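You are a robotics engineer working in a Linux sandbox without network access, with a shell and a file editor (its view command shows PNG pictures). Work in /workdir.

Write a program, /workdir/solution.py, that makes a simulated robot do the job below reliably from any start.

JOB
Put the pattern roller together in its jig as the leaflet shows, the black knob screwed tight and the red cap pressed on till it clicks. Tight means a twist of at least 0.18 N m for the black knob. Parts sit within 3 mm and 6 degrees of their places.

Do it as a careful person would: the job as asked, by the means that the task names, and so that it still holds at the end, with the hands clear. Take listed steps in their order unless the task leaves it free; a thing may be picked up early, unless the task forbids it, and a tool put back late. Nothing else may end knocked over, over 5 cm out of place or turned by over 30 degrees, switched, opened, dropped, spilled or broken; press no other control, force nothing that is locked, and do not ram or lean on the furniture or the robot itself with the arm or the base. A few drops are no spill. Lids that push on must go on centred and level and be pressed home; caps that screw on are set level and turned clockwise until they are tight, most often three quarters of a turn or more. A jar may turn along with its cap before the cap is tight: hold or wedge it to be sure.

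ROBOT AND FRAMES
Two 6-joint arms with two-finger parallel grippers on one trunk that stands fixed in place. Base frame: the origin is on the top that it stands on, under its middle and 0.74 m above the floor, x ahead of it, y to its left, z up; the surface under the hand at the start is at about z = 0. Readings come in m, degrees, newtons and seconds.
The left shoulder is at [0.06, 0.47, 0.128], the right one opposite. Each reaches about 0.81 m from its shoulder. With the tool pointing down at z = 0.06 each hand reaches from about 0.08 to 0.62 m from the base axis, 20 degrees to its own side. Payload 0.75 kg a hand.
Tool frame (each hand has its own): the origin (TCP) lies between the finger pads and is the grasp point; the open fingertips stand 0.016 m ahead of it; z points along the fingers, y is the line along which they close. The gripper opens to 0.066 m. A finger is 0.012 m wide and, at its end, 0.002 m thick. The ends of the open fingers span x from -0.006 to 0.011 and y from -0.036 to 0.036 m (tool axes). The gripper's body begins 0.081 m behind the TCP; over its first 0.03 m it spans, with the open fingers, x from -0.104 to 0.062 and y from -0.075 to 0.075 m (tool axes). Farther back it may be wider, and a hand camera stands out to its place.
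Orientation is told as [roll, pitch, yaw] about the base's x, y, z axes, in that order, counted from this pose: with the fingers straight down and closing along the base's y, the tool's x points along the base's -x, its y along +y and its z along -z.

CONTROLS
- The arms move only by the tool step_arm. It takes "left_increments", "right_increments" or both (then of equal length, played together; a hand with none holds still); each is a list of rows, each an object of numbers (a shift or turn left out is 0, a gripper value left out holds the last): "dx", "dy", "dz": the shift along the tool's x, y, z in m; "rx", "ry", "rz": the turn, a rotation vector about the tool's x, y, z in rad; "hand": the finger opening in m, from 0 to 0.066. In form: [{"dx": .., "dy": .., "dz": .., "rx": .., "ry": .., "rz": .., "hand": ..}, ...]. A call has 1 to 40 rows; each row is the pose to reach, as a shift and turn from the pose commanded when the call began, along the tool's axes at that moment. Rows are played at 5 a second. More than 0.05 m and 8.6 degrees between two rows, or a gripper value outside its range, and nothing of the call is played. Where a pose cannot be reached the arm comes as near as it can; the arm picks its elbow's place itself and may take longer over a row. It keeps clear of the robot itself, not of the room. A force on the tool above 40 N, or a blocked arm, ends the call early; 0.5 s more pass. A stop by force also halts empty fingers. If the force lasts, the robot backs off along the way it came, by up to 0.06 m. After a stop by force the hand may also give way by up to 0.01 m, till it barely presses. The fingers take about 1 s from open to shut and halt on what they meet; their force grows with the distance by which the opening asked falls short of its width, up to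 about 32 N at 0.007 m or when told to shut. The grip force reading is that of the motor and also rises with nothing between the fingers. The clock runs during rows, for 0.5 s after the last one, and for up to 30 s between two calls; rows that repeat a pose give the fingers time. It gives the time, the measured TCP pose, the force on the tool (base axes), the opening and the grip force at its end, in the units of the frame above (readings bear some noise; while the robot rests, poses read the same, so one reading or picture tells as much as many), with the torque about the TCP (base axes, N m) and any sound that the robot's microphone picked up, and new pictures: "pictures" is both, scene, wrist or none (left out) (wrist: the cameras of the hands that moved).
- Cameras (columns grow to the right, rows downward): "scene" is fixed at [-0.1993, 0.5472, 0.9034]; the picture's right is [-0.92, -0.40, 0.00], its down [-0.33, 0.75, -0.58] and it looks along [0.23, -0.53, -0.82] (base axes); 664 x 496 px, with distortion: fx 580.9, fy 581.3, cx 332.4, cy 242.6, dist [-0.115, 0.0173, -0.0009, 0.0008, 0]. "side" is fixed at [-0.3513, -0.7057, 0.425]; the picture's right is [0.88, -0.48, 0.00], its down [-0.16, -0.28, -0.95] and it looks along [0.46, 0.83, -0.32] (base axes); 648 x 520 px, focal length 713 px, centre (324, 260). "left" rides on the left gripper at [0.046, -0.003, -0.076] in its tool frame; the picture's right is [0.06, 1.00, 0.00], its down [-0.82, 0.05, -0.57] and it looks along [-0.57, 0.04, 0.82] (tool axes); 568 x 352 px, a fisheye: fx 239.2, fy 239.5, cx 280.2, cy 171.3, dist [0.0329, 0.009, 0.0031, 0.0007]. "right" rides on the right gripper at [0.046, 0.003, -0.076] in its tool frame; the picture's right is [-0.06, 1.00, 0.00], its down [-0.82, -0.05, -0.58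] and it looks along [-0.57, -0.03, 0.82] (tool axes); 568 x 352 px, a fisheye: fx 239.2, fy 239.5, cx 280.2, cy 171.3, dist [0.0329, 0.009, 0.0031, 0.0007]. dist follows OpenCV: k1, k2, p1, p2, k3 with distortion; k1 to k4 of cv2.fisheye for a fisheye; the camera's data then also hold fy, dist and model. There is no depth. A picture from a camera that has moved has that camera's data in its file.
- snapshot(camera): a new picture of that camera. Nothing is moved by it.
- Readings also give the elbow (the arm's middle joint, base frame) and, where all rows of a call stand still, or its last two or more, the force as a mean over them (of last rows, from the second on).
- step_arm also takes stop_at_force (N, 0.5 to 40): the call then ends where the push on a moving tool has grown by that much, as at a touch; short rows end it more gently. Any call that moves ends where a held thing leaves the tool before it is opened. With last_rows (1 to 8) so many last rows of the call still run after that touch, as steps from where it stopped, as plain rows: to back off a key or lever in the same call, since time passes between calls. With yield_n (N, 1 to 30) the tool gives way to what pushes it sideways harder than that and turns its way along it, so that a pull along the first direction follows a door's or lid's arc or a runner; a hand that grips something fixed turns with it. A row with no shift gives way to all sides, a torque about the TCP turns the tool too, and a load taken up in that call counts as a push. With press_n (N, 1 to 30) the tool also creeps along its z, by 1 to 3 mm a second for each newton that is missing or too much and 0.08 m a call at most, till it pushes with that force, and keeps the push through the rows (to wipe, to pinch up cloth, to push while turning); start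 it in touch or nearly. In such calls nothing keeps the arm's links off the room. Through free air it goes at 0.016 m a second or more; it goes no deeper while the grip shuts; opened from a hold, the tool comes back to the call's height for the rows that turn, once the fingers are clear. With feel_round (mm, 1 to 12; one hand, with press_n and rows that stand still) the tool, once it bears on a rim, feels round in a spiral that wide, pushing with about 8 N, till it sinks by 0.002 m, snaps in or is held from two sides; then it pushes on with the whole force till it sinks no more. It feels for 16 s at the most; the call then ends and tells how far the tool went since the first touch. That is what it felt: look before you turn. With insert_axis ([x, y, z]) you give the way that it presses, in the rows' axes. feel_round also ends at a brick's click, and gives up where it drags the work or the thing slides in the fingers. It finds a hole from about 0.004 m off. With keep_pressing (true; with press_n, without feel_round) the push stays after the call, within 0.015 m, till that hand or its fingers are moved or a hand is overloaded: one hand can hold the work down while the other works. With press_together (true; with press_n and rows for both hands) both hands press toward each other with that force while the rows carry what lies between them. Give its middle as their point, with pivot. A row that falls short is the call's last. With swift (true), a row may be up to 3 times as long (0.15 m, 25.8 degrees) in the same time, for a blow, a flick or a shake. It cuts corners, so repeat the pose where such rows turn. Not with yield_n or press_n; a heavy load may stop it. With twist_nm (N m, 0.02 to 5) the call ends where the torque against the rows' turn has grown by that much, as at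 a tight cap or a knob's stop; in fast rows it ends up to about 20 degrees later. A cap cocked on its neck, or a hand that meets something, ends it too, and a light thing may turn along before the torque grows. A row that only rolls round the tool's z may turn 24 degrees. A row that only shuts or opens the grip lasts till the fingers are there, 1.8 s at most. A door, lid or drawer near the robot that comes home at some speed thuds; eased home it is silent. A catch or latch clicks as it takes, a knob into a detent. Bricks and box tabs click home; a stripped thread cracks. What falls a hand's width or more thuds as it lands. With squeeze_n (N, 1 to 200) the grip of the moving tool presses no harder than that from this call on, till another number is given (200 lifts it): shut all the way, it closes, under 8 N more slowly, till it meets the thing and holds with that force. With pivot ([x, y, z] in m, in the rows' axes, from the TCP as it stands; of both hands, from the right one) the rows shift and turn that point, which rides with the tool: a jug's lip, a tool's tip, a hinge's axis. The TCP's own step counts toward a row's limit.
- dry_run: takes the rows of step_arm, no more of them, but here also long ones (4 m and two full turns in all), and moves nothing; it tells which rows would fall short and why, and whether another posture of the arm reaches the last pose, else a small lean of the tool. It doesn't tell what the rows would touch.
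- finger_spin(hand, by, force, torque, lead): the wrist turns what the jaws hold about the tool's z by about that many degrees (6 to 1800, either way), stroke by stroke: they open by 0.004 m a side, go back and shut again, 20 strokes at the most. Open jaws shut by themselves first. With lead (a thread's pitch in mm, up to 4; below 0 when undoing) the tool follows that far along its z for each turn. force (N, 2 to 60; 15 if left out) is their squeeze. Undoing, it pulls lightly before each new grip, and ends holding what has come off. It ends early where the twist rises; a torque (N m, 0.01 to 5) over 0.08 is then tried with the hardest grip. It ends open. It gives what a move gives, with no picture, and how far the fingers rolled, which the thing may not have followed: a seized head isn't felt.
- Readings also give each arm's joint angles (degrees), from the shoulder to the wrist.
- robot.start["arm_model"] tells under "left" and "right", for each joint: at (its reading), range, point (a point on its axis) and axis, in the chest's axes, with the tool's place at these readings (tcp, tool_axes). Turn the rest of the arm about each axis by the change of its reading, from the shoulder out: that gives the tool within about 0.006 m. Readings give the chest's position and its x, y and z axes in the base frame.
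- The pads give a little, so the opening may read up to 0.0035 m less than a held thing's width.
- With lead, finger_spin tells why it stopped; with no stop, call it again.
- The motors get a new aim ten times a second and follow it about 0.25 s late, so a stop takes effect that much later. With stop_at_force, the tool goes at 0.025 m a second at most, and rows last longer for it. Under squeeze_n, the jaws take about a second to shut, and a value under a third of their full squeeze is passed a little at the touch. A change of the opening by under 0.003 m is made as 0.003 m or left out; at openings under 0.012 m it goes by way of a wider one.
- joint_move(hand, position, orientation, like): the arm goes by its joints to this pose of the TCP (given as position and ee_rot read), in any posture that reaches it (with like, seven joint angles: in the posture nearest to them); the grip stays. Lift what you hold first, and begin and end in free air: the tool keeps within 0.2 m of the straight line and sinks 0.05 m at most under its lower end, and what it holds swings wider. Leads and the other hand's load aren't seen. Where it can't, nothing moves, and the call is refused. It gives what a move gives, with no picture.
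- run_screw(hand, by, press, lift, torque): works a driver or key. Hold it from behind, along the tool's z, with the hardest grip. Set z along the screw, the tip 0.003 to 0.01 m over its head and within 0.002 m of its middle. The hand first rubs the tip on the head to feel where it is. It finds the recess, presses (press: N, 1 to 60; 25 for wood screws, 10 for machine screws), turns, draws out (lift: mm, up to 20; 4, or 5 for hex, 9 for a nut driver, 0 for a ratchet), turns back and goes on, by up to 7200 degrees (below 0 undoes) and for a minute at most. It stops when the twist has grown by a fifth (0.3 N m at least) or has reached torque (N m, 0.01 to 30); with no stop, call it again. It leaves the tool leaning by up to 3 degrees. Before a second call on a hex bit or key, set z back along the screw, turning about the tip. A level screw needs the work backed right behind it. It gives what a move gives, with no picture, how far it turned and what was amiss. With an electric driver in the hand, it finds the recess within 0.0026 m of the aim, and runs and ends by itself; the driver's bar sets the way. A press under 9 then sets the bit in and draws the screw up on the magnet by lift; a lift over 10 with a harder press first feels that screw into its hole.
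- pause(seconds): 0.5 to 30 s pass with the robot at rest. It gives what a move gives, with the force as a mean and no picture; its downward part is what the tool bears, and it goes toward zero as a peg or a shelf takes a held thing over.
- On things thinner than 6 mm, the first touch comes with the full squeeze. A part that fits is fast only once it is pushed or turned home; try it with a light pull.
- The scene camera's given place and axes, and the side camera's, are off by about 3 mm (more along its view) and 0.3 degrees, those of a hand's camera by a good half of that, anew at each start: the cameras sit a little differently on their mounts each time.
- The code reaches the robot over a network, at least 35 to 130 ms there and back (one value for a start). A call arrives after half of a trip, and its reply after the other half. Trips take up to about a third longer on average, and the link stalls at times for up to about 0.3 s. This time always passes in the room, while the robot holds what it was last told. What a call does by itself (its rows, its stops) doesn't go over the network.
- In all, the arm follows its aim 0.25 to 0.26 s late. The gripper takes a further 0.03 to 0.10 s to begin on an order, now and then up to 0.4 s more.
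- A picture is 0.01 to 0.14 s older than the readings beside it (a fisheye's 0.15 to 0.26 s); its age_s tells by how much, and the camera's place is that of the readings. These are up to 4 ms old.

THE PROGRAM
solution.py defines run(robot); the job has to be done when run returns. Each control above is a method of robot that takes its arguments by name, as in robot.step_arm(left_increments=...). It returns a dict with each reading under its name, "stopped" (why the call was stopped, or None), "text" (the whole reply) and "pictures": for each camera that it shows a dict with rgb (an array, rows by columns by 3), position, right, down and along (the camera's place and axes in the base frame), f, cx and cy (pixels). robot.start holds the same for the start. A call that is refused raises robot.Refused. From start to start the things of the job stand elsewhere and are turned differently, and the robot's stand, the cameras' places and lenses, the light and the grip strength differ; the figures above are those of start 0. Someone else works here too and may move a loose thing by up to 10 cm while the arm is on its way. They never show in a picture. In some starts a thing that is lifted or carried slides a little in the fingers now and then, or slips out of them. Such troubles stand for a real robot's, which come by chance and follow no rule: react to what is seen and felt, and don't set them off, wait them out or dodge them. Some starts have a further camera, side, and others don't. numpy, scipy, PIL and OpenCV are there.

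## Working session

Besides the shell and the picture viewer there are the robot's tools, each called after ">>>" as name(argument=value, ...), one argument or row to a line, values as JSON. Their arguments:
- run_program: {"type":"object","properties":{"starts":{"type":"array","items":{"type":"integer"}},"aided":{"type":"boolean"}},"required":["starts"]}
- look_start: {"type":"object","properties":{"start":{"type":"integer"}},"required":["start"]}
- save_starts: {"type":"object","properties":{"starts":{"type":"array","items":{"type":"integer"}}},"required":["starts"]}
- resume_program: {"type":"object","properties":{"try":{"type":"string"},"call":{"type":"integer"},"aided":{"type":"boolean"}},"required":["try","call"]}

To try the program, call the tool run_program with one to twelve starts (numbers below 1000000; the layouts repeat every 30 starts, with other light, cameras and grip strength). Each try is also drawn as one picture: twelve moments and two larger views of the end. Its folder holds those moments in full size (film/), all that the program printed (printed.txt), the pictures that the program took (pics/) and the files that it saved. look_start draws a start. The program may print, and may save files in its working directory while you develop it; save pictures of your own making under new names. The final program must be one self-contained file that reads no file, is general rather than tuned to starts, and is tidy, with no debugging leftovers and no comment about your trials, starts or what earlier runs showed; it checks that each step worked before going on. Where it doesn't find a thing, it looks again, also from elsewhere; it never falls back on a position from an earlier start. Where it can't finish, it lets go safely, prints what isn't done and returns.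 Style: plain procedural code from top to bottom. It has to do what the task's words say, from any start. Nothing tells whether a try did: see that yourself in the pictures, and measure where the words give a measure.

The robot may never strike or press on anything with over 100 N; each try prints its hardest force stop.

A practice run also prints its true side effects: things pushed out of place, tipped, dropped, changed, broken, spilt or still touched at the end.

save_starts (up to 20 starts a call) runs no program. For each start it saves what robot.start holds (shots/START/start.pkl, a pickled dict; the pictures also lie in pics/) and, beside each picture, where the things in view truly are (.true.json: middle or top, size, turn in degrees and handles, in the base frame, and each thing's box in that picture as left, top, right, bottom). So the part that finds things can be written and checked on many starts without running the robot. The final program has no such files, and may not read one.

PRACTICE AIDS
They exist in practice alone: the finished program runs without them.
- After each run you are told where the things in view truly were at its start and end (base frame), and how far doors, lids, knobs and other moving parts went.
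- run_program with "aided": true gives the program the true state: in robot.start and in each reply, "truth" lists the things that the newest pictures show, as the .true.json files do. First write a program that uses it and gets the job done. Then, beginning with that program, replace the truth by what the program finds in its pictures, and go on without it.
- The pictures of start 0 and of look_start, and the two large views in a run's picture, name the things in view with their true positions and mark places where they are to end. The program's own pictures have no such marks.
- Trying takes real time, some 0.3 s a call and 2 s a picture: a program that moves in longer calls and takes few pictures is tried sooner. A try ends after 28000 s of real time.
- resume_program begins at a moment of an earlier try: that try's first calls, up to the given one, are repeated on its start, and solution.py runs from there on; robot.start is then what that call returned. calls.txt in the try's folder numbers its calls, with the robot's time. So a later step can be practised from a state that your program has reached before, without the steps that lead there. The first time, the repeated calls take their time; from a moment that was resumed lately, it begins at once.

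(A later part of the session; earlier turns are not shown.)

```bash
cd /workdir && cat src/00_head.py src/[1-4]*.py | head -900
```

```text
"""Puts the pattern roller together in its jig, with both arms and their hand cameras.

The shapes of the jig and the parts are fitted to the hand cameras' pictures, and a filter learns from these fits
how the joint readings differ from the truth. Each part is then found, gripped, measured between the fingers,
set on its pin and checked on its seat. At last the cap is pressed till it clicks and the knob is turned tight.
"""
from itertools import product
from types import SimpleNamespace

import cv2
import numpy as np
from scipy.linalg import block_diag
from scipy.spatial.transform import Rotation

MM = 0.001
DEG = np.pi / 180

# Measures of the roller in mm, in the jig's frame. A pin is its place along the frame and the height of its tip.
AXLE, INK_PIN, POST = (57, 119), (17, 109), (-58, 117)
FRAME_TOP = 31
CORE_TOP = 95

# The leaflet, in mm: part, the arm that looks for it first, place along the frame, height where it meets its pin,
# height of its seat, and how high above its foot the fingertips take it.
LEAFLET = [
    ('collar', 'left', AXLE[0], AXLE[1], FRAME_TOP, 2.3),
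    ('core', 'right', AXLE[0], AXLE[1], 39, 35),
    ('blue ring', 'left', AXLE[0], CORE_TOP, 39, 3.3),
    ('orange ring', 'left', AXLE[0], CORE_TOP, 53, 3.3),
    ('teal ring', 'left', AXLE[0], CORE_TOP, 67, 3.3),
    ('red ring', 'left', AXLE[0], CORE_TOP, 81, 3.3),
    ('collar', 'left', AXLE[0], AXLE[1], CORE_TOP, 2.3),
    ('grip', 'right', POST[0], POST[1], FRAME_TOP, 48),
    ('ink roller', 'right', INK_PIN[0], INK_PIN[1], FRAME_TOP, 46),
    ('side plate', 'right', 0, AXLE[1], 103, -4),
    ('red cap', 'right', AXLE[0], AXLE[1], 109, 4),
    ('knob', 'right', POST[0], POST[1], 115, 4.5),
]

# Heights in m: what a loose part may stand on, and where the foot of a carried part travels.
TABLE, BOARD, BATTENS, JIG_TOP = 0.0, 0.008, 0.016, 0.030
TRAVEL = 0.145
FRONT = 0.29  # m: where the working room ends ahead, and the leaflet on its stand begins

BOARD_LEEWAY = 0.035  # m: how far a board may be drawn out of its place in all
BORNE = 7.0  # N: an upward force that the joints' friction alone does not show
TIGHT = 0.24  # N m: the twist that the knob gets, well over the 0.18 that is asked


class Setback(Exception):
    """A step did not go as it should."""


TROUBLE = (Setback, ValueError, cv2.error)  # also what the arithmetic raises on a picture that makes no sense


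# ---------------------------------------------------------------- poses and arm kinematics

inv = np.linalg.inv
norm = np.linalg.norm


def turn(vector):
    """The rotation matrix of a rotation vector."""
    return cv2.Rodrigues(np.asarray(vector, float))[0]


def pose(position=(0, 0, 0), rotation=np.eye(3)):
    result = np.eye(4)
    result[:3, :3], result[:3, 3] = rotation, position
    return result


def shift(x=0.0, y=0.0, z=0.0, yaw=0.0):
    return pose((x, y, z), turn((0, 0, yaw)))


def motion(step):
    """The pose that a shift and a rotation vector describe."""
    return pose(step[:3], turn(step[3:]))


def step_of(transform):
    """The shift and the rotation vector of a pose."""
    return np.r_[transform[:3, 3], Rotation.from_matrix(transform[:3, :3]).as_rotvec()]


def carry(transform, points):
    """Points that are given in a pose's frame, in the frame round it."""
    return np.asarray(points) @ transform[:3, :3].T + transform[:3, 3]


def yaw_of(transform):
    return np.arctan2(transform[1, 0], transform[0, 0])


def upright(transform):
    return shift(*transform[:3, 3], yaw_of(transform))


def wrap(angle, period=2 * np.pi):
    return (angle + period / 2) % period - period / 2


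def spread(*sigmas):
    """Covariance of a pose from three deviations in mm and three in degrees."""
    return np.diag(np.square(np.array(sigmas, float) * [MM, MM, MM, DEG, DEG, DEG]))


def tool_axes(roll, pitch, yaw):
    return Rotation.from_euler('xyz', (roll, pitch, yaw), degrees=True).as_matrix() @ np.diag([-1.0, 1.0, -1.0])


def forward(arm, joints):
    """The tool's pose at these joint angles, and its Jacobian."""
    chain, axes, points = np.eye(4), [], []
    for axis, point, angle in zip(arm.axes, arm.points, joints - arm.zero):
        axes.append(chain[:3, :3] @ axis)
        points.append(carry(chain, point))
        rotation = turn(axis * angle)
        chain = chain @ pose(point - rotation @ point, rotation)
    tool = chain @ arm.tool_at_zero
    return tool, np.vstack([np.cross(axes, tool[:3, 3] - points).T, np.transpose(axes)])


def inverse(arm, target, joints):
    """The joint angles for a tool pose, near these."""
    for _ in range(30):
        tool, jacobian = forward(arm, joints)
        error = step_of(pose(target[:3, 3] - tool[:3, 3], target[:3, :3] @ tool[:3, :3].T))
        if norm(error) < 1e-6:
            break
        change = np.linalg.solve(jacobian.T @ jacobian + 1e-6 * np.eye(6), jacobian.T @ error)
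        joints = joints + change * min(1, 0.3 / norm(change))
    return joints


def unwound(arm, target, joints):
    """The joints for a pose however far from these, with the wrist bent the usual way."""
    joints = inverse(arm, target, joints)
    if joints[4] < 0:
        joints = joints * (1, 1, 1, 1, -1, 1) + (0, 0, 0, np.pi, 0, np.pi)
    return inverse(arm, target, wrap(joints))


# ---------------------------------------------------------------- shapes of the things
# A shape is a list of convex solids (to tell what hides what) and a table of short edge pieces:
# point, direction, the normals of the two faces that meet there, whether the crease shows,
# the colour step that is expected across it (zeros where any will do) and by how many pixels it shows inward.

ANY = (0, 0, 0, 0)
BRIGHTER = (0.58, 0.58, 0.58, 0)


def pieces(starts, ends, first, second, crease, contrast, spacing):
    """Rows of the edge table for straight edges, each between a first and a second face."""
    rows = []
    for a, b, one, two in zip(starts, ends, first, second):
        length = norm(b - a)
        count = max(1, int(length / spacing))
        for share in (np.arange(count) + 0.5) / count:
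            rows.append(np.r_[a + share * (b - a), (b - a) / length, one, two, crease, contrast])
    return rows


def circle(radius, z, y=0.0):
    angles = np.linspace(0, 2 * np.pi, int(20 + 1.6 * radius), endpoint=False)
    return np.c_[radius * np.cos(angles), y + radius * np.sin(angles), z + 0 * angles] * MM


def oblong(half_x, half_y, z):
    return np.array([(half_x, half_y, z), (-half_x, half_y, z), (-half_x, -half_y, z), (half_x, -half_y, z)]) * MM


def solid(loops, creases=(-1,), contrast=ANY, spacing=2.5 * MM):
    """A convex solid through outlines that are given from the bottom up."""
    loops, up = np.array(loops), np.tile((0.0, 0.0, 1.0), (len(loops[0]), 1))
    onward = np.roll(loops, -1, 1)
    walls = np.cross(onward[:-1] - loops[:-1], loops[1:] - loops[:-1])
    faces = np.concatenate([[-up], walls / norm(walls, axis=2, keepdims=True), [up]])
    rows = []
    for level, loop in enumerate(loops):
        shows = level - len(loops) in creases
        rows += pieces(loop, onward[level], faces[level], faces[level + 1], shows, contrast, spacing)
        if level and norm(loop[0] - loops[level - 1, 0]) > 3 * MM:
            rows += pieces(loops[level - 1], loop, faces[level], np.roll(faces[level], 1, 0), 0, contrast, spacing)
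    anchors = np.concatenate([loops[:1], loops])
    planes = np.c_[faces.reshape(-1, 3), np.sum(faces * anchors, 2).ravel()]
    return SimpleNamespace(edges=np.array(rows), planes=[planes[len(up) - 1:1 - len(up)]])


def lathed(profile, y=0.0, **options):
    """A round solid from pairs of radius and height in mm."""
    unit = circle(max(radius for radius, _ in profile), 0)
    return solid([unit * radius * MM / unit[0, 0] + (0, y * MM, z * MM) for radius, z in profile], **options)


def hole(loop, contrast=ANY):
    """The rim of a hole in a level face."""
    up = np.tile((0.0, 0.0, 1.0), (len(loop), 1))
    rows = pieces(np.roll(loop, -1, 0), loop, up, up, 1, contrast, 2.5 * MM)
    return SimpleNamespace(edges=np.array(rows), planes=[])


def pierced(body, loops):
    """A convex body with a chamfered hole through it, whose outlines are given from the bottom up."""
    bore = solid([loop[::-1] for loop in loops], creases=(-2,), spacing=1.8 * MM)
    walls = bore.planes[0][1:-1].reshape(len(loops) - 1, -1, 4)
    return SimpleNamespace(edges=np.vstack([body.edges, bore.edges]),
                           planes=[np.vstack([body.planes[0], side]) for side in walls.transpose(1, 0, 2)])


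def joined(*parts):
    return SimpleNamespace(edges=np.vstack([part.edges for part in parts]),
                           planes=[planes for part in parts for planes in part.planes])


def moved(shape, transform):
    turned = (shape.edges[:, 3:12].reshape(-1, 3) @ transform[:3, :3].T).reshape(-1, 9)
    sign = (1, 1, 1, -1)
    return SimpleNamespace(edges=np.c_[carry(transform, shape.edges[:, :3]), turned, shape.edges[:, 12:]],
                           planes=[planes * sign @ inv(transform) * sign for planes in shape.planes])


def hidden(shape, points, eye, margin):
    """Which points lie behind the shape, grown by the margin, as seen from the eye (all in its frame)."""
    result = np.zeros(len(points), bool)
    for planes in shape.planes:
        height = points @ planes[:, :3].T - planes[:, 3] - margin
        rate = (eye - points) @ planes[:, :3].T
        with np.errstate(divide='ignore', invalid='ignore'):
            crossing = -height / rate
        enter = np.where(rate < 0, crossing, 0).max(1)
        leave = np.where(rate >= 0, crossing, 1).min(1)
        result |= np.maximum(enter, 0) < np.minimum(leave, 1)
    return result


def visible_edges(shape, eye):
    """The edge pieces that show from the eye, each with the direction that leads off its face."""
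    sights = eye - shape.edges[:, :3]
    first_shows = np.sum(sights * shape.edges[:, 6:9], 1) > 0
    second_shows = np.sum(sights * shape.edges[:, 9:12], 1) > 0
    keep = (first_shows != second_shows) | (first_shows & (shape.edges[:, 12] > 0))
    points, along, first, second, _, contrast = np.split(shape.edges[keep], (3, 6, 9, 12, 13), 1)
    outward = np.where(second_shows[keep, None], np.cross(along, second), -np.cross(along, first))
    flipped = np.sum(outward * (first - second), 1) * np.where(second_shows[keep], 1, -1) < -1e-9
    outward[flipped] *= -1
    clear = ~hidden(shape, points, eye, -0.2 * MM)
    return points[clear], along[clear], outward[clear], contrast[clear]


def pin_shape(y, top):
    pin = lathed([(3, FRAME_TOP), (3, top - 0.8), (2.3, top)], y, creases=(), spacing=3.5 * MM)
    pin.edges = pin.edges[(pin.edges[:, 2] > (FRAME_TOP + 1) * MM) & (pin.edges[:, 2] < (top - 0.1) * MM)]
    return joined(pin, hole(circle(2.3, top, y)[::-1], BRIGHTER))


def jig_shape():
    frame = solid([oblong(18, 75, 30), oblong(18, 75, FRAME_TOP)], contrast=(0.15, 0.45, 0.88, 0.5), spacing=3.5 * MM)
    frame.edges = frame.edges[frame.edges[:, 2] > 30.5 * MM]
    block = solid([oblong(55, 95, 0), oblong(55, 95, 30)], creases=(), contrast=(1.0, 0, -1.2, 0), spacing=6 * MM)
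    return joined(frame, block, *(pin_shape(*pin) for pin in (AXLE, INK_PIN, POST)))


def fingers_shape(gap):
    """The ends of the two fingers, in the tool's frame."""
    tips = []
    for side in (-1, 1):
        loops = [oblong(16.0, 7.7, -24) + (0.65 * MM, side * (gap / 2 + 11.5 * MM), 0),
                 oblong(4.95, 0.85, 16.2) + (3.75 * MM, side * (gap / 2 + 0.8 * MM), 0)]
        tips.append(solid(loops, creases=(), contrast=(-0.58, -0.58, -0.58, 0), spacing=1.5 * MM))
        tips[-1].edges = tips[-1].edges[tips[-1].edges[:, 2] > -20 * MM]
    return joined(*tips)


def kind(shape, face, width, height, colour, leeway, period=0, flats=0):
    """A sort of thing: its shape with the origin under its middle, the outlines of its top and that top's colour.

    It fits the same way every period degrees and can be gripped every flats degrees; 0 stands for any angle.
    lean is how many degrees it may be off level about x and y, fallen is how else it may come to rest.
    """
    return SimpleNamespace(shape=shape, face=face, width=width * MM, height=height * MM, looks=[(colour, leeway)],
                           period=period * DEG, flats=flats * DEG, lean=(0.3, 0.3), standing=None, fallen=None)


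def askew_kind(sort):
    """A flat part that rests with one side on something."""
    return SimpleNamespace(**dict(vars(sort), lean=(12, 12)))


def lying_kind(sort, length, colour, leeway):
    """A tall part on its side, along y. standing is the pose of its upright frame, with its top toward -y."""
    width, standing = sort.width / MM, pose((0, sort.height / 2, sort.width / 2), turn((np.pi / 2, 0, 0)))
    face = [oblong(width / 2, length / 2, width / 2)]
    lying = kind(moved(sort.shape, standing), face, width, width, colour, leeway, 180, 180)
    lying.lean, lying.standing = (9, 0.3), standing
    return lying


def ring_kind(colour):
    body = lathed([(25.3, 0), (25, 13), (24, 14)], creases=(-2,))
    body.edges = body.edges[np.abs(body.edges[:, 2] - 13 * MM) < 0.01 * MM]
    bore = [oblong(half, half, z) for half, z in ((10.75, 0), (9.25, 2), (9.25, 12.8), (10.75, 14))]
    return kind(pierced(body, bore), [circle(25, 14), oblong(9.8, 9.8, 14)], 51, 14, colour, (0.3, 0.22, 0.8), 90)


def round_kind(profile, bore, colour, leeway, *more):
    radius, height = profile[-1]
    face = [circle(radius, height)] + [circle(bore, height)] * (bore > 0)
    shape = joined(lathed(profile, spacing=2 * MM), *(hole(loop, BRIGHTER) for loop in face[1:]), *more)
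    return kind(shape, face, 2 * max(radius for radius, _ in profile), height, colour, leeway)


def all_kinds():
    core = [oblong(7.8, 7.8, 56), circle(3.2, 56)]
    plate = [oblong(18, 75, 6)] + [circle(3.75, 6, y) for y, _ in (AXLE, INK_PIN, POST)]
    kinds = {
        'jig': kind(jig_shape(), [oblong(55, 95, 30), oblong(18, 75, 30)],
                    110, 30, (0.38, -0.25, 0), (0.15, 0.13, 0.6), 360),
        'blue ring': ring_kind((-0.45, 0.6, -0.5)),
        'orange ring': ring_kind((0.52, -0.58, 0)),
        'teal ring': ring_kind((-1.1, 0, -0.3)),
        'red ring': ring_kind((0.95, 0, -0.2)),
        'collar': round_kind([(11.5, 0), (11.6, 7.4), (11.1, 8)], 4.3, (0.2, -0.7, 0), (0.13, 0.27, 1.0)),
        'core': kind(joined(solid([oblong(9, 9, 0), oblong(9, 9, 54), core[0]]), hole(core[1], BRIGHTER)),
                     core, 18, 56, (0.02, -0.04, 0.4), (0.1, 0.1, 0.4), 90, 90),
        'grip': round_kind([(14, 0), (14, 68), (11, 72)], 3.75, (0.24, -0.34, 0.05), (0.1, 0.13, 0.5)),
        'ink roller': round_kind([(8, 64), (8, 71)], 3.5, (0.02, -0.04, 0.4), (0.1, 0.1, 0.4),
                                 lathed([(13, 7), (13, 64)]), lathed([(8, 0), (8, 7)], creases=())),
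        'side plate': kind(joined(solid([oblong(18, 75, 0), plate[0]]), *(hole(loop, BRIGHTER) for loop in plate[1:])),
                           plate, 36, 6, (0, 0, 0.3), (0.12, 0.12, 1.0), 360, 180),
< truncated lines 333-506 >
...ift=4)
        around = np.float32(cv2.dilate(face, np.ones((11, 11))) - face)
        face = np.float32(face)
        rim_cosine, rim_sine, rim = directions(cv2.GaussianBlur(face, (0, 0), 0.7))
        outline = cv2.filter2D(cosine, -1, rim_cosine / rim.sum()) + cv2.filter2D(sine, -1, rim_sine / rim.sum())
        scores.append(outline + cv2.filter2D(alike, -1, face / face.sum() - 0.6 * around / around.sum()))
    return np.array(scores)[:, margin:-margin, margin:-margin]


def redrawn(view, camera, xs, ys, z):
    """A grid of points on a level plane, the picture's tones there, and whether the picture shows them."""
    ground = np.dstack([*np.meshgrid(xs, ys), np.full((len(ys), len(xs)), z)])
    pixels = project(view.lens, carry(inv(camera), ground))
    return ground, sample(view.tones, pixels), sample(view.clear, pixels, cv2.BORDER_CONSTANT)


def candidates(view, camera, sort, middle, reach, count):
    """The likeliest poses of a thing that stands near a point."""
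    size = np.abs(sort.face[0][:, :2]).max()
    cell = max(0.8 * MM, size / 45)
    margin = int(norm(sort.face[0][:, :2], axis=1).max() / cell) + 8
    line = np.arange(-int(reach / cell) - margin, int(reach / cell) + margin + 1) * cell
    ground, tones, clear = redrawn(view, camera, line + middle[0], line + middle[1], sort.face[0][0, 2] + middle[2])
    yaws = np.arange(0, sort.period or 1e-3, max(5 * DEG, 3.5 * MM / size))
    scores = match_from_above(tones, clear, sort, yaws, cell, margin)
    best, poses = scores.max(0), []
    for _ in range(count):
        row, column = np.unravel_index(best.argmax(), best.shape)
        if best[row, column] < 0.25:
            break
        x, y, _ = ground[row + margin, column + margin]
        poses.append(shift(x, y, middle[2], yaws[scores[:, row, column].argmax()]))
        cv2.circle(best, (int(column), int(row)), int(sort.width / 2 / cell), 0, -1)
    return poses


def bare_spots(view, camera, xs, ys):
    """Points of a grid on the table that have nothing but plain surface round them, the roomiest first."""
    ground, tones, clear = redrawn(view, camera, xs, ys, BOARD / 2)
    plain = (directions(tones)[2] < 0.027 ** 2) & (clear > 0.99)
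    room = cv2.distanceTransform(np.uint8(np.pad(plain, 1)), cv2.DIST_L2, 5)[1:-1, 1:-1] * (xs[1] - xs[0])
    spots, room = ground[::8, ::8].reshape(-1, 3), room[::8, ::8].ravel()
    return spots[np.argsort(-room)][:np.sum(room > 20 * MM)]


def merit_of(view, sort, result):
    """How well a fit's edges and the colour of its top agree with a sort of thing, from 0 to 1."""
    outer = np.concatenate([sort.face[0] * (share, share, 1) for share in (0.7, 0.8, 0.9)])
    pixels = project(view.lens, carry(result.pose, outer))[None]
    tones = sample(view.tones, pixels)[sample(view.clear, pixels, cv2.BORDER_CONSTANT) > 0.99]
    if result.count < 12 or not len(tones):
        return 0.0
    return result.share * float(likeness(np.median(tones, 0), sort)) ** 0.25


# ---------------------------------------------------------------- where hand, jig and part truly are
# Each arm keeps a Kalman filter of five times six numbers and two more: the offsets of its joint readings, of its
# camera on the mount and of the jig, the error of the present reading, the offset of the part that it is going for,
# and the lean of its base.

OFFSETS, MOUNT, JIG, READING, PART, LEAN = (slice(first, first + 6) for first in range(0, 36, 6))
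JOINTS = [0, 1, 3, 4, 5, 6]  # the third of the seven angles that are read never changes


def make_arm(start, side):
    """An arm's geometry and its filter, from what the robot tells at the start."""
    model, lens = start['arm_model'][side], start['pictures'][side]
    chest = pose(start['chest position'], np.transpose(start['chest axes']))
    axes = np.array(model['axis'])[JOINTS] @ chest[:3, :3].T
    tool = chest @ pose(model['tcp'], Rotation.from_matrix(np.transpose(model['tool_axes'])).as_matrix())
    facing = Rotation.from_matrix(np.transpose([lens['right'], lens['down'], lens['along']])).as_matrix()
    zero = np.radians(model['at'])[JOINTS]
    doubt = block_diag(np.diag(np.radians([1.0, 0.6, 0.6, 3.5, 2.2, 3.0]) ** 2),
                       spread(1.7, 1.7, 3.2, 0.25, 0.25, 0.25), np.zeros((18, 18)), np.eye(2) * (0.5 * DEG) ** 2)
    return SimpleNamespace(side=side, sign=1 if side == 'left' else -1, zero=zero, joints=zero, tool_at_zero=tool,
                           axes=axes / norm(axes, axis=1, keepdims=True), limits=np.radians(model['range'])[JOINTS],
                           points=carry(chest, np.array(model['point'])[JOINTS]),
                           mount=inv(tool) @ pose(lens['position'], facing), state=np.zeros(32), doubt=doubt,
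                           jig=None, part=None, load=None, placed=[], around=[])


def renew(arm, block, doubt):
    """Makes the filter forget a block of its state."""
    arm.state[block], arm.doubt[block], arm.doubt[:, block] = 0, 0, 0
    arm.doubt[block, block] = doubt


def take_reading(arm, reply):
    read = pose(reply[arm.side + '_position'], tool_axes(*reply[arm.side + '_ee_rot']))
    joints = inverse(arm, read, np.radians(reply[arm.side + '_joint angles'])[JOINTS])
    travel = norm(joints - arm.joints)
    if travel > 1e-5:
        arm.doubt[OFFSETS, OFFSETS] += np.eye(6) * travel * (0.06 * DEG) ** 2
        renew(arm, READING, spread(0.15, 0.15, 0.2, 0.07, 0.07, 0.07))
    arm.joints, arm.gap = joints, reply[arm.side + '_finger_gap']
    arm.borne = reply[arm.side + '_contact_force'][2] > BORNE


def base_lean(arm, state):
    rotation, foot = turn((*state[LEAN], 0)), arm.points[0] * (1, 1, 0)
    return pose(foot - rotation @ foot, rotation)


def tool_pose(arm, state=None):
    """Where the tool truly is."""
    state = arm.state if state is None else state
    return base_lean(arm, state) @ forward(arm, arm.joints + state[OFFSETS])[0] @ motion(state[READING])


def mount_pose(arm, state=None):
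    return arm.mount @ motion((arm.state if state is None else state)[MOUNT])


def camera_pose(arm, state=None):
    return tool_pose(arm, state) @ mount_pose(arm, state)


def jig_pose(arm, state=None):
    return arm.jig @ motion((arm.state if state is None else state)[JIG])


def part_pose(arm, state=None):
    return arm.part @ motion((arm.state if state is None else state)[PART])


def in_camera(arm, pose_of):
    """Turns a function that gives a pose from a state into one that gives it in the camera's frame."""
    return lambda state: inv(camera_pose(arm, state)) @ pose_of(arm, state)


def slopes_of(predict, state):
    back = inv(predict(state))
    return np.transpose([step_of(back @ predict(state + 1e-4 * unit)) for unit in np.eye(len(state))]) / 1e-4


def expected_doubt(arm, predict, own):
    slopes = slopes_of(predict, arm.state)
    return slopes @ arm.doubt @ slopes.T + own


def learn(arm, predict, own, result):
    """Takes a fit into the filter. predict gives the fitted pose from a state, own is the doubt of that."""
    state = arm.state
    for _ in range(3):
        slopes = slopes_of(predict, state)
        before = slopes @ arm.doubt @ slopes.T + own
        gain = arm.doubt @ slopes.T @ inv(before)
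        state = arm.state + gain @ (step_of(inv(predict(state)) @ result.pose) + slopes @ (state - arm.state))
    after = inv(inv(before) + result.information)
    arm.state, arm.doubt = state, arm.doubt - gain @ (before - after) @ gain.T


def track(arm, view, shape, predict, own, screens=(), share=0.6, count=12):
    """Fits a shape where the filter expects it, and learns from it if enough of its edges show there."""
    result = fit(view, shape, predict(arm.state), expected_doubt(arm, predict, own), screens)
    if result.share < share or result.count < count:
        return False
    learn(arm, predict, own, result)
    return True


def learn_mount(arm, view):
    """Learns from the fingertips in the picture how the camera sits on the hand."""
    whole = SimpleNamespace(lens=view.lens, image=view.image, clear=np.ones_like(view.clear))
    track(arm, whole, fingers_shape(arm.gap), lambda state: inv(mount_pose(arm, state)),
          spread(0.1, 0.1, 0.1, 0.05, 0.05, 0.05), share=0.7)


# A screen is something that may hide a thing from the hand's camera: a shape and its pose in the camera's frame.

def load_screens(arm):
    return [(arm.load.sort.shape, inv(mount_pose(arm)) @ arm.load.pose)] if arm.load else []


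def placed_screens(arm, jig):
    return [(part.sort.shape, jig @ part.pose) for part in arm.placed]


def jig_screens(arm):
    jig = inv(camera_pose(arm)) @ jig_pose(arm)
    return placed_screens(arm, jig) + [(KINDS['jig'].shape, jig)]


def track_jig(arm, view, pushes=(0.2, 6), screens=()):
    """Follows the jig, which may have been pushed by about so many mm."""
    doubt = arm.doubt
    screens = [*load_screens(arm), *placed_screens(arm, inv(camera_pose(arm)) @ jig_pose(arm)), *screens]
    for push in pushes:
        arm.doubt = doubt.copy()
        arm.doubt[JIG, JIG] += spread(push, push, 0, 0, 0, push / 2)
        if track(arm, view, KINDS['jig'].shape, in_camera(arm, jig_pose), spread(0.05, 0.05, 0.1, 0.03, 0.03, 0.03),
                 screens, share=0.55, count=18):
            return True
    arm.doubt = doubt
    return False


def fit_jig(arm, view, seen):
    """The best fit of the jig near a rough pose. Its outline alone suits more than one tilt, so several are tried."""
    shape = KINDS['jig'].shape
    seen = fit(view, shape, seen, spread(4, 4, 8, 4, 4, 3), load_screens(arm) + placed_screens(arm, seen)).pose
    middle, screens = pose(carry(seen, (0, 0, JIG_TOP))), load_screens(arm) + placed_screens(arm, seen)
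    guesses = [middle @ motion((0, 0, 0, tilt * DEG, 0, 0)) @ inv(middle) @ seen for tilt in (-3, -1.5, 0, 1.5, 3)]
    return max((fit(view, shape, guess, spread(2, 2, 4, 1, 1, 1), screens) for guess in guesses), key=edge_count)


def edge_count(result):
    return result.count * (result.share > 0.65)


def discover_jig(arm, view, middle, reach):
    """Looks for the jig without knowing where it is, either way round, and takes it roughly into the filter."""
    camera = camera_pose(arm)
    guesses = [found @ shift(yaw=yaw) for found in candidates(view, camera, KINDS['jig'], middle, reach, 2)
               for yaw in (0, np.pi)]
    best = max((fit_jig(arm, view, inv(camera) @ guess) for guess in guesses), key=edge_count, default=None)
    if best is None or edge_count(best) < 70:
        return False
    arm.jig = upright(camera @ best.pose)
    arm.jig[2, 3] = TABLE
    renew(arm, JIG, spread(20, 20, 1, 0.1, 0.1, 6))
    learn(arm, in_camera(arm, jig_pose), spread(2, 2, 4, 2.5, 1, 1), best)
    return True


def fix_jig(arm, view):
    """Takes a close view of a jig that is known roughly into the filter."""
    predict = in_camera(arm, jig_pose)
    best = fit_jig(arm, view, predict(arm.state))
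    if edge_count(best) < 70:
        return False
    learn(arm, predict, spread(0.3, 0.3, 0.4, 0.2, 0.2, 0.2), best)
    return True


def range_doubt(sort, seen):
    """The doubt of a fit along the line of sight, where half a pixel in size makes millimetres."""
    sight = inv(seen)[:3, 3] - (0, 0, sort.height)
    error = np.r_[sight, 0, 0, 0] * norm(sight) / (200 * sort.width)
    return np.outer(error, error)


def locate(arm, view, sort, middle, reach):
    """Things of a sort that are near a point and at about its height."""
    camera, screens, things = camera_pose(arm), jig_screens(arm), []
    slack = 2 + max(sort.lean) / 4
    for guess in candidates(view, camera, sort, np.array(middle), reach, 3):
        doubt = spread(slack, slack, slack, *np.hypot(sort.lean, 0.4), 5 if sort.period else 0.01)
        result = fit(view, sort.shape, inv(camera) @ guess, doubt, screens)
        where = camera @ result.pose if max(sort.lean) > 1 else upright(camera @ result.pose)
        sight = camera[:3, 3] - where[:3, 3]
        where[:3, 3] += sight * max(0.0, TABLE - where[2, 3]) / sight[2]
        things.append(SimpleNamespace(sort=sort, pose=where, fit=result, merit=merit_of(view, sort, result)))
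    return things


def follow_part(arm, thing):
    """Takes a thing that was just located into the filter."""
    arm.part, arm.part_sort = thing.pose, thing.sort
    renew(arm, PART, spread(10, 10, 6, *thing.sort.lean, 8 if thing.sort.period else 0.01))
    own = spread(0.3, 0.3, 0.3, 0.3, 0.3, 1) + 4 * range_doubt(thing.sort, thing.fit.pose)
    learn(arm, in_camera(arm, part_pose), own, thing.fit)


def track_part(arm, view):
    """Follows the part that the hand is going for. Tells whether it still shows where it was."""
    sort, predict = arm.part_sort, in_camera(arm, part_pose)
    own = spread(0.15, 0.15, 0.15, 0.3, 0.3, 0.5) + range_doubt(sort, predict(arm.state))
    return track(arm, view, sort.shape, predict, own, jig_screens(arm), share=0.62 if max(sort.lean) > 1 else 0.5)


def rest_part(arm, supports):
    """Tells the filter that the part rests level on the nearest of these heights, if that is nearly what it holds."""
    def errors(state):
        where = part_pose(arm, state)
        return where[2, [3, 0, 1]] - (support, 0, 0)

    support = min(supports, key=lambda height: abs(height - part_pose(arm)[2, 3]))
    miss = errors(arm.state)
    if abs(miss[0]) < 4.5 * MM and norm(miss[1:]) < (3 if arm.part_sort.standing is None else 7) * DEG:
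        slopes = np.transpose([errors(arm.state + 1e-4 * unit) - miss for unit in np.eye(len(arm.state))]) / 1e-4
        gain = arm.doubt @ slopes.T @ inv(slopes @ arm.doubt @ slopes.T + spread(1, 1, 0.4, 0.5, 0.5, 1)[2:5, 2:5])
        arm.state, arm.doubt = arm.state - gain @ miss, arm.doubt - gain @ slopes @ arm.doubt


def see_load(arm, view):
    """Measures how the held part sits between the fingers, where it may have slid down or swung."""
    load, mount = arm.load, mount_pose(arm)
    seen = inv(mount) @ load.pose
    own = 5 * range_doubt(load.sort, seen)
    slopes = slopes_of(lambda step: HOLD @ motion(step) @ inv(HOLD) @ load.pose, np.zeros(6))
    down = np.r_[tool_pose(arm)[2, :3], 0, 0, 0] * 3 * MM
    best = None
    for slide in (spread(0.15, 0.05, 0.15, 0.1, 0.2, 0.1), spread(1, 0.3, 1, 1, 5, 2) + np.outer(down, down)):
        doubt = load.doubt + slopes @ slide @ slopes.T
        if load.sort.period and not load.sort.flats:  # a ring can roll between the fingers
            doubt[5, 5] += slide[2, 2] / load.sort.width ** 2
        result = fit(view, load.sort.shape, seen, doubt + own, jig_screens(arm))
        if best is None or result.count > best.count * 1.12 + 2:
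            best, prior = result, doubt
    if best.share < 0.45 or best.count < 10:
        return False
    gain = prior @ inv(prior + own)
    load.pose = load.pose @ motion(gain @ step_of(inv(seen) @ best.pose))
    load.doubt = prior - gain @ (prior + own - inv(inv(prior + own) + best.information)) @ gain.T
    return True
```

```bash
cd /workdir && cat src/50_motion.py src/60_plan.py
```

```text
# ---------------------------------------------------------------- moving
# Friction leaves each joint short of its command. Each arm keeps the command that it last gave and, for
# either way of each joint, the lead that the command needs; it learns these leads as it goes.

ROW_KEYS = ('dx', 'dy', 'dz', 'rx', 'ry', 'rz')
OPEN = 0.066


def call(arm, control, **options):
    """Uses one of the robot's controls, and notes the readings and sounds that come back."""
    try:
        reply = getattr(arm.robot, control)(**options)
    except arm.robot.Refused as refusal:
        raise Setback(str(refusal))
    if arm.side + '_position' in reply:
        take_reading(arm, reply)
    arm.heard += reply.get('heard') or ''
    return reply


def holds(arm):
    return arm.load is not None and arm.gap > arm.load.gap - 4 * MM


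def rows_for(arm, commands):
    """Joint commands as rows of step_arm."""
    back = inv(forward(arm, arm.command)[0])
    return [dict(zip(ROW_KEYS, map(float, step_of(back @ forward(arm, joints)[0])))) for joints in commands]


def in_short_rows(arm, commands):
    """The same joint commands, with more between them where a row would be too long."""
    rows, last = [], arm.command
    for command in commands:
        step = step_of(inv(forward(arm, last)[0]) @ forward(arm, command)[0])
        count = int(max(norm(step[:3]) / 0.042, norm(step[3:]) / (7.5 * DEG))) + 1
        rows += list(np.linspace(last, command, count + 1)[1:])
        last = command
    return rows


def play(arm, commands, hand=None, picture=False, **options):
    """Sends joint commands as rows and keeps track of the command. Gives the last reply."""
    commands = in_short_rows(arm, commands)
    for first in range(0, len(commands), 40):
        batch = commands[first:first + 40]
        rows = rows_for(arm, batch)
        if hand is not None:
            rows = [dict(row, hand=float(hand)) for row in rows]
        wanted = 'wrist' if picture and first + 40 >= len(commands) else 'none'
        reply = call(arm, 'step_arm', pictures=wanted, **{arm.side + '_increments': rows}, **options)
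        arm.command = batch[-1]
        if reply['stopped'] or 'out of reach' in reply['text']:
            arm.command = arm.joints + arm.leads.mean(0) * ('now the measured' not in reply['text'])
            arm.anchored = False
            raise Setback(reply['stopped'] or 'the arm fell short')
    if arm.load and not holds(arm):
        raise Setback('the part has left the fingers')
    return reply


def anchor(arm):
    """Gives the arm a known command at the place where it is. Only in free air."""
    joints = arm.joints + arm.leads.mean(0)
    where = forward(arm, joints)[0]
    angles = Rotation.from_matrix(where[:3, :3] @ np.diag([-1.0, 1.0, -1.0])).as_euler('xyz', degrees=True)
    call(arm, 'joint_move', hand=arm.side, position=where[:3, 3].tolist(), orientation=angles.tolist(),
         like=np.insert(np.degrees(joints), 2, 0).tolist())
    arm.command, arm.anchored = joints, True


def joint_path(arm, targets, stride):
    """Joint readings along straight lines through true tool poses, easing in and out of each."""
    joints, path = arm.joints + arm.state[OFFSETS], []
    here = forward(arm, joints)[0]
    for target in inv(base_lean(arm, arm.state)) @ targets:
        way, swing = target[:3, 3] - here[:3, 3], step_of(inv(here) @ target)[3:]
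        length = max(norm(way) / stride, norm(swing) / (5.5 * DEG))
        count = max(1, int(np.ceil(length * 1.3)) + (length > 0.4))
        for share in np.arange(1, count + 1) / count:
            share -= 0.3 * np.sin(2 * np.pi * share) / (2 * np.pi)
            joints = inverse(arm, pose(here[:3, 3] + share * way, here[:3, :3] @ turn(share * swing)), joints)
            path.append(joints - arm.state[OFFSETS])
        here = target
    return path


def learn_leads(arm, start, goal, way):
    """Corrects the leads by how far each joint has ended from its goal."""
    far = min(1.0, norm(arm.joints - start) / (15 * DEG))
    for joint in np.flatnonzero(way):
        side = int(way[joint] > 0)
        change = np.clip(goal[joint] - arm.joints[joint], -0.8 * DEG, 0.8 * DEG) * (0.45 + 0.55 * far)
        arm.leads[side, joint] += change
        width = way[joint] * (arm.leads[side, joint] - arm.leads[1 - side, joint] - 0.5 * far * change)
        arm.leads[1 - side, joint] = arm.leads[side, joint] - way[joint] * np.clip(width, 0.05 * DEG, 2.5 * DEG)


def move(arm, *targets, stride=0.03, free=True, **options):
    """Moves the tool through true poses. free tells that nothing is touched, so the leads can be learnt."""
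    start, reached, command, way, commands = arm.joints, arm.joints, arm.command, np.zeros(6), []
    for goal in joint_path(arm, targets, stride):
        going = np.abs(goal - reached) > 0.04 * DEG
        way = np.where(going, np.sign(goal - reached), way)
        reached = np.where(going, goal, reached)
        command = np.where(going, goal + np.where(way > 0, arm.leads[1], arm.leads[0]), command)
        commands.append(command)
    rest = [command] * (2 if options.get('picture') else 1)
    reply = play(arm, commands + rest, **options)
    if free and arm.anchored and not arm.borne:
        learn_leads(arm, start, reached, way)
    return reply


def miss_of(arm, target, point=(0, 0, 0)):
    """How far a point of the tool is from where it would be at the target, and by what angle the tool is off."""
    here = tool_pose(arm)
    return carry(here, point) - carry(target, point), norm(step_of(inv(target) @ here)[3:])


def settle(arm, target, point, tolerance, height_weight=0.4):
    """Repeats a move till a point of the tool is where it should be, or the tool bears on something."""
    for attempt in range(8):
        offset, angle = miss_of(arm, target, point)
        if arm.borne or norm(offset * (1, 1, height_weight)) < tolerance * (1 + attempt / 8) and angle < 0.7 * DEG:
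            return
        move(arm, target)


def touch_down(arm, target, point, lifts):
    """Goes down through heights over the target till a point of the tool stays behind. Gives the last height."""
    for lift in lifts:
        move(arm, shift(z=lift) @ target, stride=0.003, free=False)
        if miss_of(arm, shift(z=lift) @ target, point)[0][2] > abs(lifts[1] - lifts[0]) + 0.5 * MM:
            break
    return lift


def joints_for(arm, targets):
    """Joint readings for a series of true poses, or None at a limit or where elbow or wrist would be straight."""
    joints, path = arm.joints + arm.state[OFFSETS], []
    wrist = carry(inv(arm.tool_at_zero), arm.points[4])
    for target in inv(base_lean(arm, arm.state)) @ targets:
        if norm(carry(target, wrist) - arm.points[1]) > 0.578:
            return None
        joints = unwound(arm, target, joints)
        path.append(joints - arm.state[OFFSETS])
        room = np.minimum(path[-1] - arm.limits[:, 0], arm.limits[:, 1] - path[-1])
        short = norm(step_of(inv(target) @ forward(arm, joints)[0]))
        if short > 1e-4 or room.min() < 2 * DEG or joints[4] < 15 * DEG:
            return None
    return path


def in_reach(arm, targets):
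    """Whether the arm can take these true poses without meeting the robot itself."""
    path = joints_for(arm, targets)
    if path is None:
        return False
    rows = rows_for(arm, path + arm.leads.mean(0))
    return 'short' not in call(arm, 'dry_run', **{arm.side + '_increments': rows})['text']


def set_fingers(arm, gap, rows=5, **options):
    return play(arm, [arm.command] * rows, hand=gap, **options)


def roll(arm, angle, stride, hand=None, **options):
    """Turns the last joint alone, clockwise as seen from above, after setting the fingers if that is asked."""
    count = int(abs(angle) / stride) + 1
    rows = [{'rz': float(angle * row / count)} for row in range(1, count + 1)]
    rows = ([] if hand is None else [{'hand': float(hand)}]) + rows
    reply = call(arm, 'step_arm', **{arm.side + '_increments': rows}, **options)
    arm.command = arm.joints if reply['stopped'] else arm.command + (0, 0, 0, 0, 0, angle)
    arm.anchored = arm.anchored and not reply['stopped']
    if reply['stopped'] and 'torque grew' not in reply['stopped']:
        raise Setback(reply['stopped'])
    return reply


def look(arm, reply=None):
    """The hand camera's view: from a reply that holds one, else from a new picture."""
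    if reply is None or arm.side not in reply.get('pictures', {}):
        reply = call(arm, 'snapshot', camera=arm.side)
    return view_of(reply['pictures'][arm.side], mount_pose(arm), arm.gap)


def look_from(arm, *targets, **options):
    """Moves through poses and gives the view from the last."""
    return look(arm, move(arm, *targets, picture=True, **options))


def hand_at(arm, position, pitch=0.0, swing=0.0):
    """A tool pose with the fingers down and the camera toward the arm's own side, leant and swung in degrees."""
    return pose(position, tool_axes(0, pitch, swing - 90 * arm.sign))


def aloft(arm, target=None):
    """The pose straight above this one at which fingers and load pass over everything."""
    target = tool_pose(arm) if target is None else target
    lowest = min((target @ point)[2, 3] for point in [HOLD] + ([arm.load.pose] if arm.load else []))
    return shift(z=max(0.0, TRAVEL - lowest)) @ target


def route_between(arm, start, end):
    """Poses from over one place to over another, wide of the trunk. The wrist makes a wide turn by its joints."""
    route = [start]
    if min(start[0, 3], end[0, 3]) < 0.09:
        near, far = sorted((start, end), key=lambda tool: tool[0, 3])
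        route.append(pose((far[0, 3], near[1, 3], start[2, 3]), start[:3, :3]))
    first, last = (unwound(arm, tool, arm.joints) for tool in (route[-1], end))
    count = int(np.abs(last - first)[3:].max() / (45 * DEG)) + 1
    positions = np.linspace(route[-1][:3, 3], end[:3, 3], count + 1)
    for joints, position in zip(np.linspace(first, last, count + 1)[1:-1], positions[1:-1]):
        route.append(pose(position, forward(arm, joints)[0][:3, :3]))
    return route + [end]


def route_to(arm, target):
    """Poses that lead straight up and then over everything to a pose aloft."""
    return route_between(arm, aloft(arm), target)


def rise(arm):
    """Takes the hand straight up into free air, where a lost command is set anew."""
    if aloft(arm)[2, 3] - tool_pose(arm)[2, 3] > 0.01:
        move(arm, aloft(arm), stride=0.015)
    if not arm.anchored:
        anchor(arm)


def park(arm):
    """Takes the hand up and back to its own side, out of the other's way."""
    spot = hand_at(arm, (0.2, 0.32 * arm.sign, 0.22))
    if norm(tool_pose(arm)[:3, 3] - spot[:3, 3]) > 0.02:
        rise(arm)
        move(arm, *route_to(arm, spot))


def ready_arm(robot, side):
    """An arm with first guesses at its leads, and with its camera's place on the hand measured."""
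    arm = make_arm(robot.start, side)
    arm.robot, arm.heard, arm.busy, arm.board_leeway = robot, '', False, BOARD_LEEWAY
    arm.leads = (np.outer((-0.5, 0.5), (0.45, 0.8, 0.7, 0.15, 0.2, 0.3)) + (0, -0.4, -0.4, 0, 0, 0)) * DEG
    take_reading(arm, robot.start)
    arm.command, arm.anchored = arm.joints + arm.leads.mean(0), False
    learn_mount(arm, look(arm, robot.start))
    return arm


# ---------------------------------------------------------------- choosing how to hold a part

PITCHES = (0, -10, 10, -17, 17, -24, 24, -32)
ARM_BASE = joined(lathed([(50, 0), (50, 130)], spacing=0.02), lathed([(30, 130), (30, 190)], spacing=0.02))
AHEAD = np.array([(FRONT + z / 2, y, z) for z in np.arange(0, 0.27, 0.015) for y in np.arange(-0.3, 0.37, 0.015)])


def hand_shape(gap):
    """Fingers, body, camera and wrist of the gripper, in the tool's frame."""
    def slab(x, y, z):
        return oblong((x[1] - x[0]) / 2, abs(y[1] - y[0]) / 2, z) + (np.mean(x) * MM, np.mean(y) * MM, 0)
    solids = [[slab((-40, 62), (-75, 75), z) for z in (-160, -81)], [slab((28, 70), (-23, 23), z) for z in (-100, -68)],
              [slab((x, 0), (-28, 28), z) for x, z in ((-105, -160), (-105, -93), (-60, -81))],
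              [slab((-30, 30), (-35, 35), z) for z in (-240, -160)]]
    for side in (-1, 1):
        inner = gap / 2 / MM
        solids.append([slab(x, side * (inner + np.array(y)), z) for x, y, z in
                       (((-27, 26), (7, 30), -81), ((-22, 22), (5, 27), -44), ((-1.2, 8.7), (0, 1.8), 16.2))])
    return joined(*(solid(loops, spacing=1.0) for loops in solids))


def clearance(hand, tool, points):
    """About how near the hand comes to any of the points at a tool pose; below zero where one is inside it."""
    local = carry(inv(tool), points)
    return min((local @ planes[:, :3].T - planes[:, 3]).max(1).min() for planes in hand.planes)


def obstacles(arm, target):
    """Points on the room's end, the arm's own base, the jig, the parts in place and the other loose parts."""
    jig = jig_pose(arm)
    things = [(ARM_BASE, shift(*arm.points[0, :2])), (KINDS['jig'].shape, jig)]
    things += [(part.sort.shape, jig @ part.pose) for part in arm.placed]
    things += [(thing.sort.shape, thing.pose) for thing in arm.around
               if norm(thing.pose[:2, 3] - target[:2, 3]) > thing.sort.width / 2]
    return np.vstack([AHEAD] + [carry(where, shape.edges[:, :3]) for shape, where in things])


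def grasp_depth(step, sort, stand):
    """How high above its foot the fingertips take a part. Under it they have room only where it lies on battens."""
    if sort.standing is not None:
        return sort.height / 2 - 4 * MM
    return step.depth if abs(stand[2, 3] - BATTENS) < 3.5 * MM and sort is step.sort else max(step.depth, 2 * MM)


def grasp_pose(arm, step, stand, pitch, swing):
    """The tool pose that has the fingertips' lower corner at their depth on a part, and leans as the part does."""
    depth = grasp_depth(step, arm.part_sort, stand)
    point = (0, 0, HOLD[2, 3]) if step.name == 'knob' else HOLD[:3, 3]  # the knob has to lie on the wrist's axis
    tool = hand_at(arm, (0, 0, 0), pitch, swing)
    tool[:3, 3] = stand[:3, 3] + (0, 0, depth + 4 * MM * abs(np.sin(pitch * DEG))) - carry(tool, point)
    return stand @ inv(upright(stand)) @ tool


def swing_of(arm, tool):
    """The swing of a tool pose in degrees, as hand_at counts it."""
    return wrap(np.arctan2(-tool[0, 1], tool[1, 1]) + arm.sign * np.pi / 2) / DEG


def facing_base(arm, stand):
    """A part's distance from the arm's own base, the way from it to that base, and the swing that suits it."""
    inward = arm.points[0, :2] - stand[:2, 3]
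    swing = wrap(np.arctan2(inward[1], inward[0]) - arm.sign * np.pi / 2) / DEG
    return norm(inward), inward / norm(inward), 0.6 * swing + 4 * arm.sign


def plan_seating(arm, step, grasp, stand, roomy):
    """The turn about its pin with which a part, gripped this way, can be taken down to its seat; or None."""
    def tool(yaw, z):
        return jig_pose(arm) @ shift(0, step.y, z, yaw) @ inv(stand) @ grasp

    if step.sort.period:
        yaws, tries = np.arange(0, 359 * DEG, step.sort.period), 2
    else:
        yaws, tries = (np.arange(-60, 61, 15) - swing_of(arm, tool(0, 0))) * DEG, 9
    for yaw in sorted(yaws, key=lambda yaw: abs(swing_of(arm, tool(yaw, 0)) - arm.sign))[:tries]:
        poses = [tool(yaw, TRAVEL), tool(yaw, step.seat)]
        if joints_for(arm, poses) and roomy(poses[1]):
            return SimpleNamespace(yaw=yaw, route=route_between(arm, aloft(arm, grasp), poses[0]) + poses[1:])
    return None


def plan_righting(arm, step, grasp, stand, roomy):
    """A pose on a bare spot for a lying part that is gripped this way, or None.

    If the fingers lean well along it, a quarter turn stands it up. Else it is laid down where they can lean.
    """
    slant = (inv(stand) @ grasp)[1, 2]
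    if abs(slant) > np.sin(28 * DEG):
        standing = shift(yaw=np.pi * (slant < 0)) @ arm.part_sort.standing
        spots = [stand[:3, 3], *arm.bare] if stand[2, 3] < BOARD / 2 else arm.bare
        goals = [shift(*spot, yaw) @ inv(standing) for spot in spots for yaw in np.arange(0, 360, 20) * DEG]
    else:
        yaw = step.setbacks % 3 * -10 * DEG * arm.sign
        goals = [shift(*spot, yaw + half) for spot in arm.bare[:5] for half in (0, np.pi)]
    for goal in goals:
        down = goal @ inv(stand) @ grasp
        poses = [aloft(arm, down), shift(z=-8 * MM) @ down]
        if roomy(poses[1]) and joints_for(arm, poses):
            route = route_between(arm, aloft(arm, grasp), poses[0]) + poses[1:]
            return SimpleNamespace(yaw=0.0, route=route, goal=goal)
    return None


def side_step(arm, hand, tool, inward, points):
    """A shift round the arm's base that has room at this pose. A look from there shows how far off a part is."""
    across = np.array([inward[1], -inward[0]]) * np.sign(inward[1])
    for aside in (shift(*side * across - 0.008 * inward) for side in (0.03, -0.03)):
        if clearance(hand, aside @ tool, points) > 8 * MM and joints_for(arm, [aside @ tool]):
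            return aside
    return shift()


def grasp_ways(arm, step, stand, near):
    """Pairs of pitch and swing at which a part may be gripped, the plainest first. near is 1 at the arm's base."""
    def awkwardness(way):
        pitch, swing = way
        return abs(pitch - best) + 0.1 * abs(swing) + 0.3 * abs(swing - square) + near * abs(swing - inward_swing)

    sort, inward_swing = arm.part_sort, facing_base(arm, stand)[2]
    square = wrap(yaw_of(stand), sort.flats or sort.period) / DEG if sort.period else inward_swing * (near > 0)
    swings = square + np.arange(-180, 181, sort.flats / DEG or 15)
    pitches, best = PITCHES[:1] if step.name == 'knob' else PITCHES, 24 * near
    if sort.standing is not None:
        pitches, best = (35, 40, 30, 0, 17, -17), 35
    return sorted(product(pitches, swings[np.abs(swings) < 110]), key=awkwardness)


def plan_grasp(arm, step, stand):
    """Pitch, swing and opening for taking a part from where it is, and the way on from there; or None."""
    def roomy(tool):
        return clearance(hand, tool, points) > min(room, 2 * MM)

    sort, points = arm.part_sort, obstacles(arm, stand)
    plan_onward = plan_seating if sort.standing is None else plan_righting
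    distance, inward, _ = facing_base(arm, stand)
    near = np.clip((0.16 - distance) / 0.035, 0, 1)
    margin, dry_runs = shift(*inward * (4 + step.setbacks) * MM), 0
    for spare, room in ((12 * MM, 3 * MM), (7 * MM, 0.5 * MM), (5 * MM, -2 * MM)):
        gap = min(OPEN, sort.width + spare)
        hand = hand_shape(gap)
        for pitch, swing in grasp_ways(arm, step, stand, near):
            grasp = grasp_pose(arm, step, stand, pitch, swing)
            if clearance(hand, grasp, points) < room or not joints_for(arm, [aloft(arm, grasp), grasp]):
                continue
            onward = plan_onward(arm, step, grasp, stand, roomy)
            if onward is None:
                continue
            above = shift(z=sort.height - grasp_depth(step, sort, stand) + 0.045) @ grasp
            aside = side_step(arm, hand, above, inward, points)
            descent = [aside @ above] + [shift(z=z) @ grasp for z in np.linspace(0.08, -0.002, 9 if near else 2)]
            if in_reach(arm, route_to(arm, aloft(arm, grasp)) + [margin @ tool for tool in descent] + onward.route):
                return SimpleNamespace(pitch=pitch, swing=swing, gap=gap, stand=stand, aside=aside, onward=onward)
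            dry_runs += 1
            if dry_runs == 12:
                return None
    return None
```

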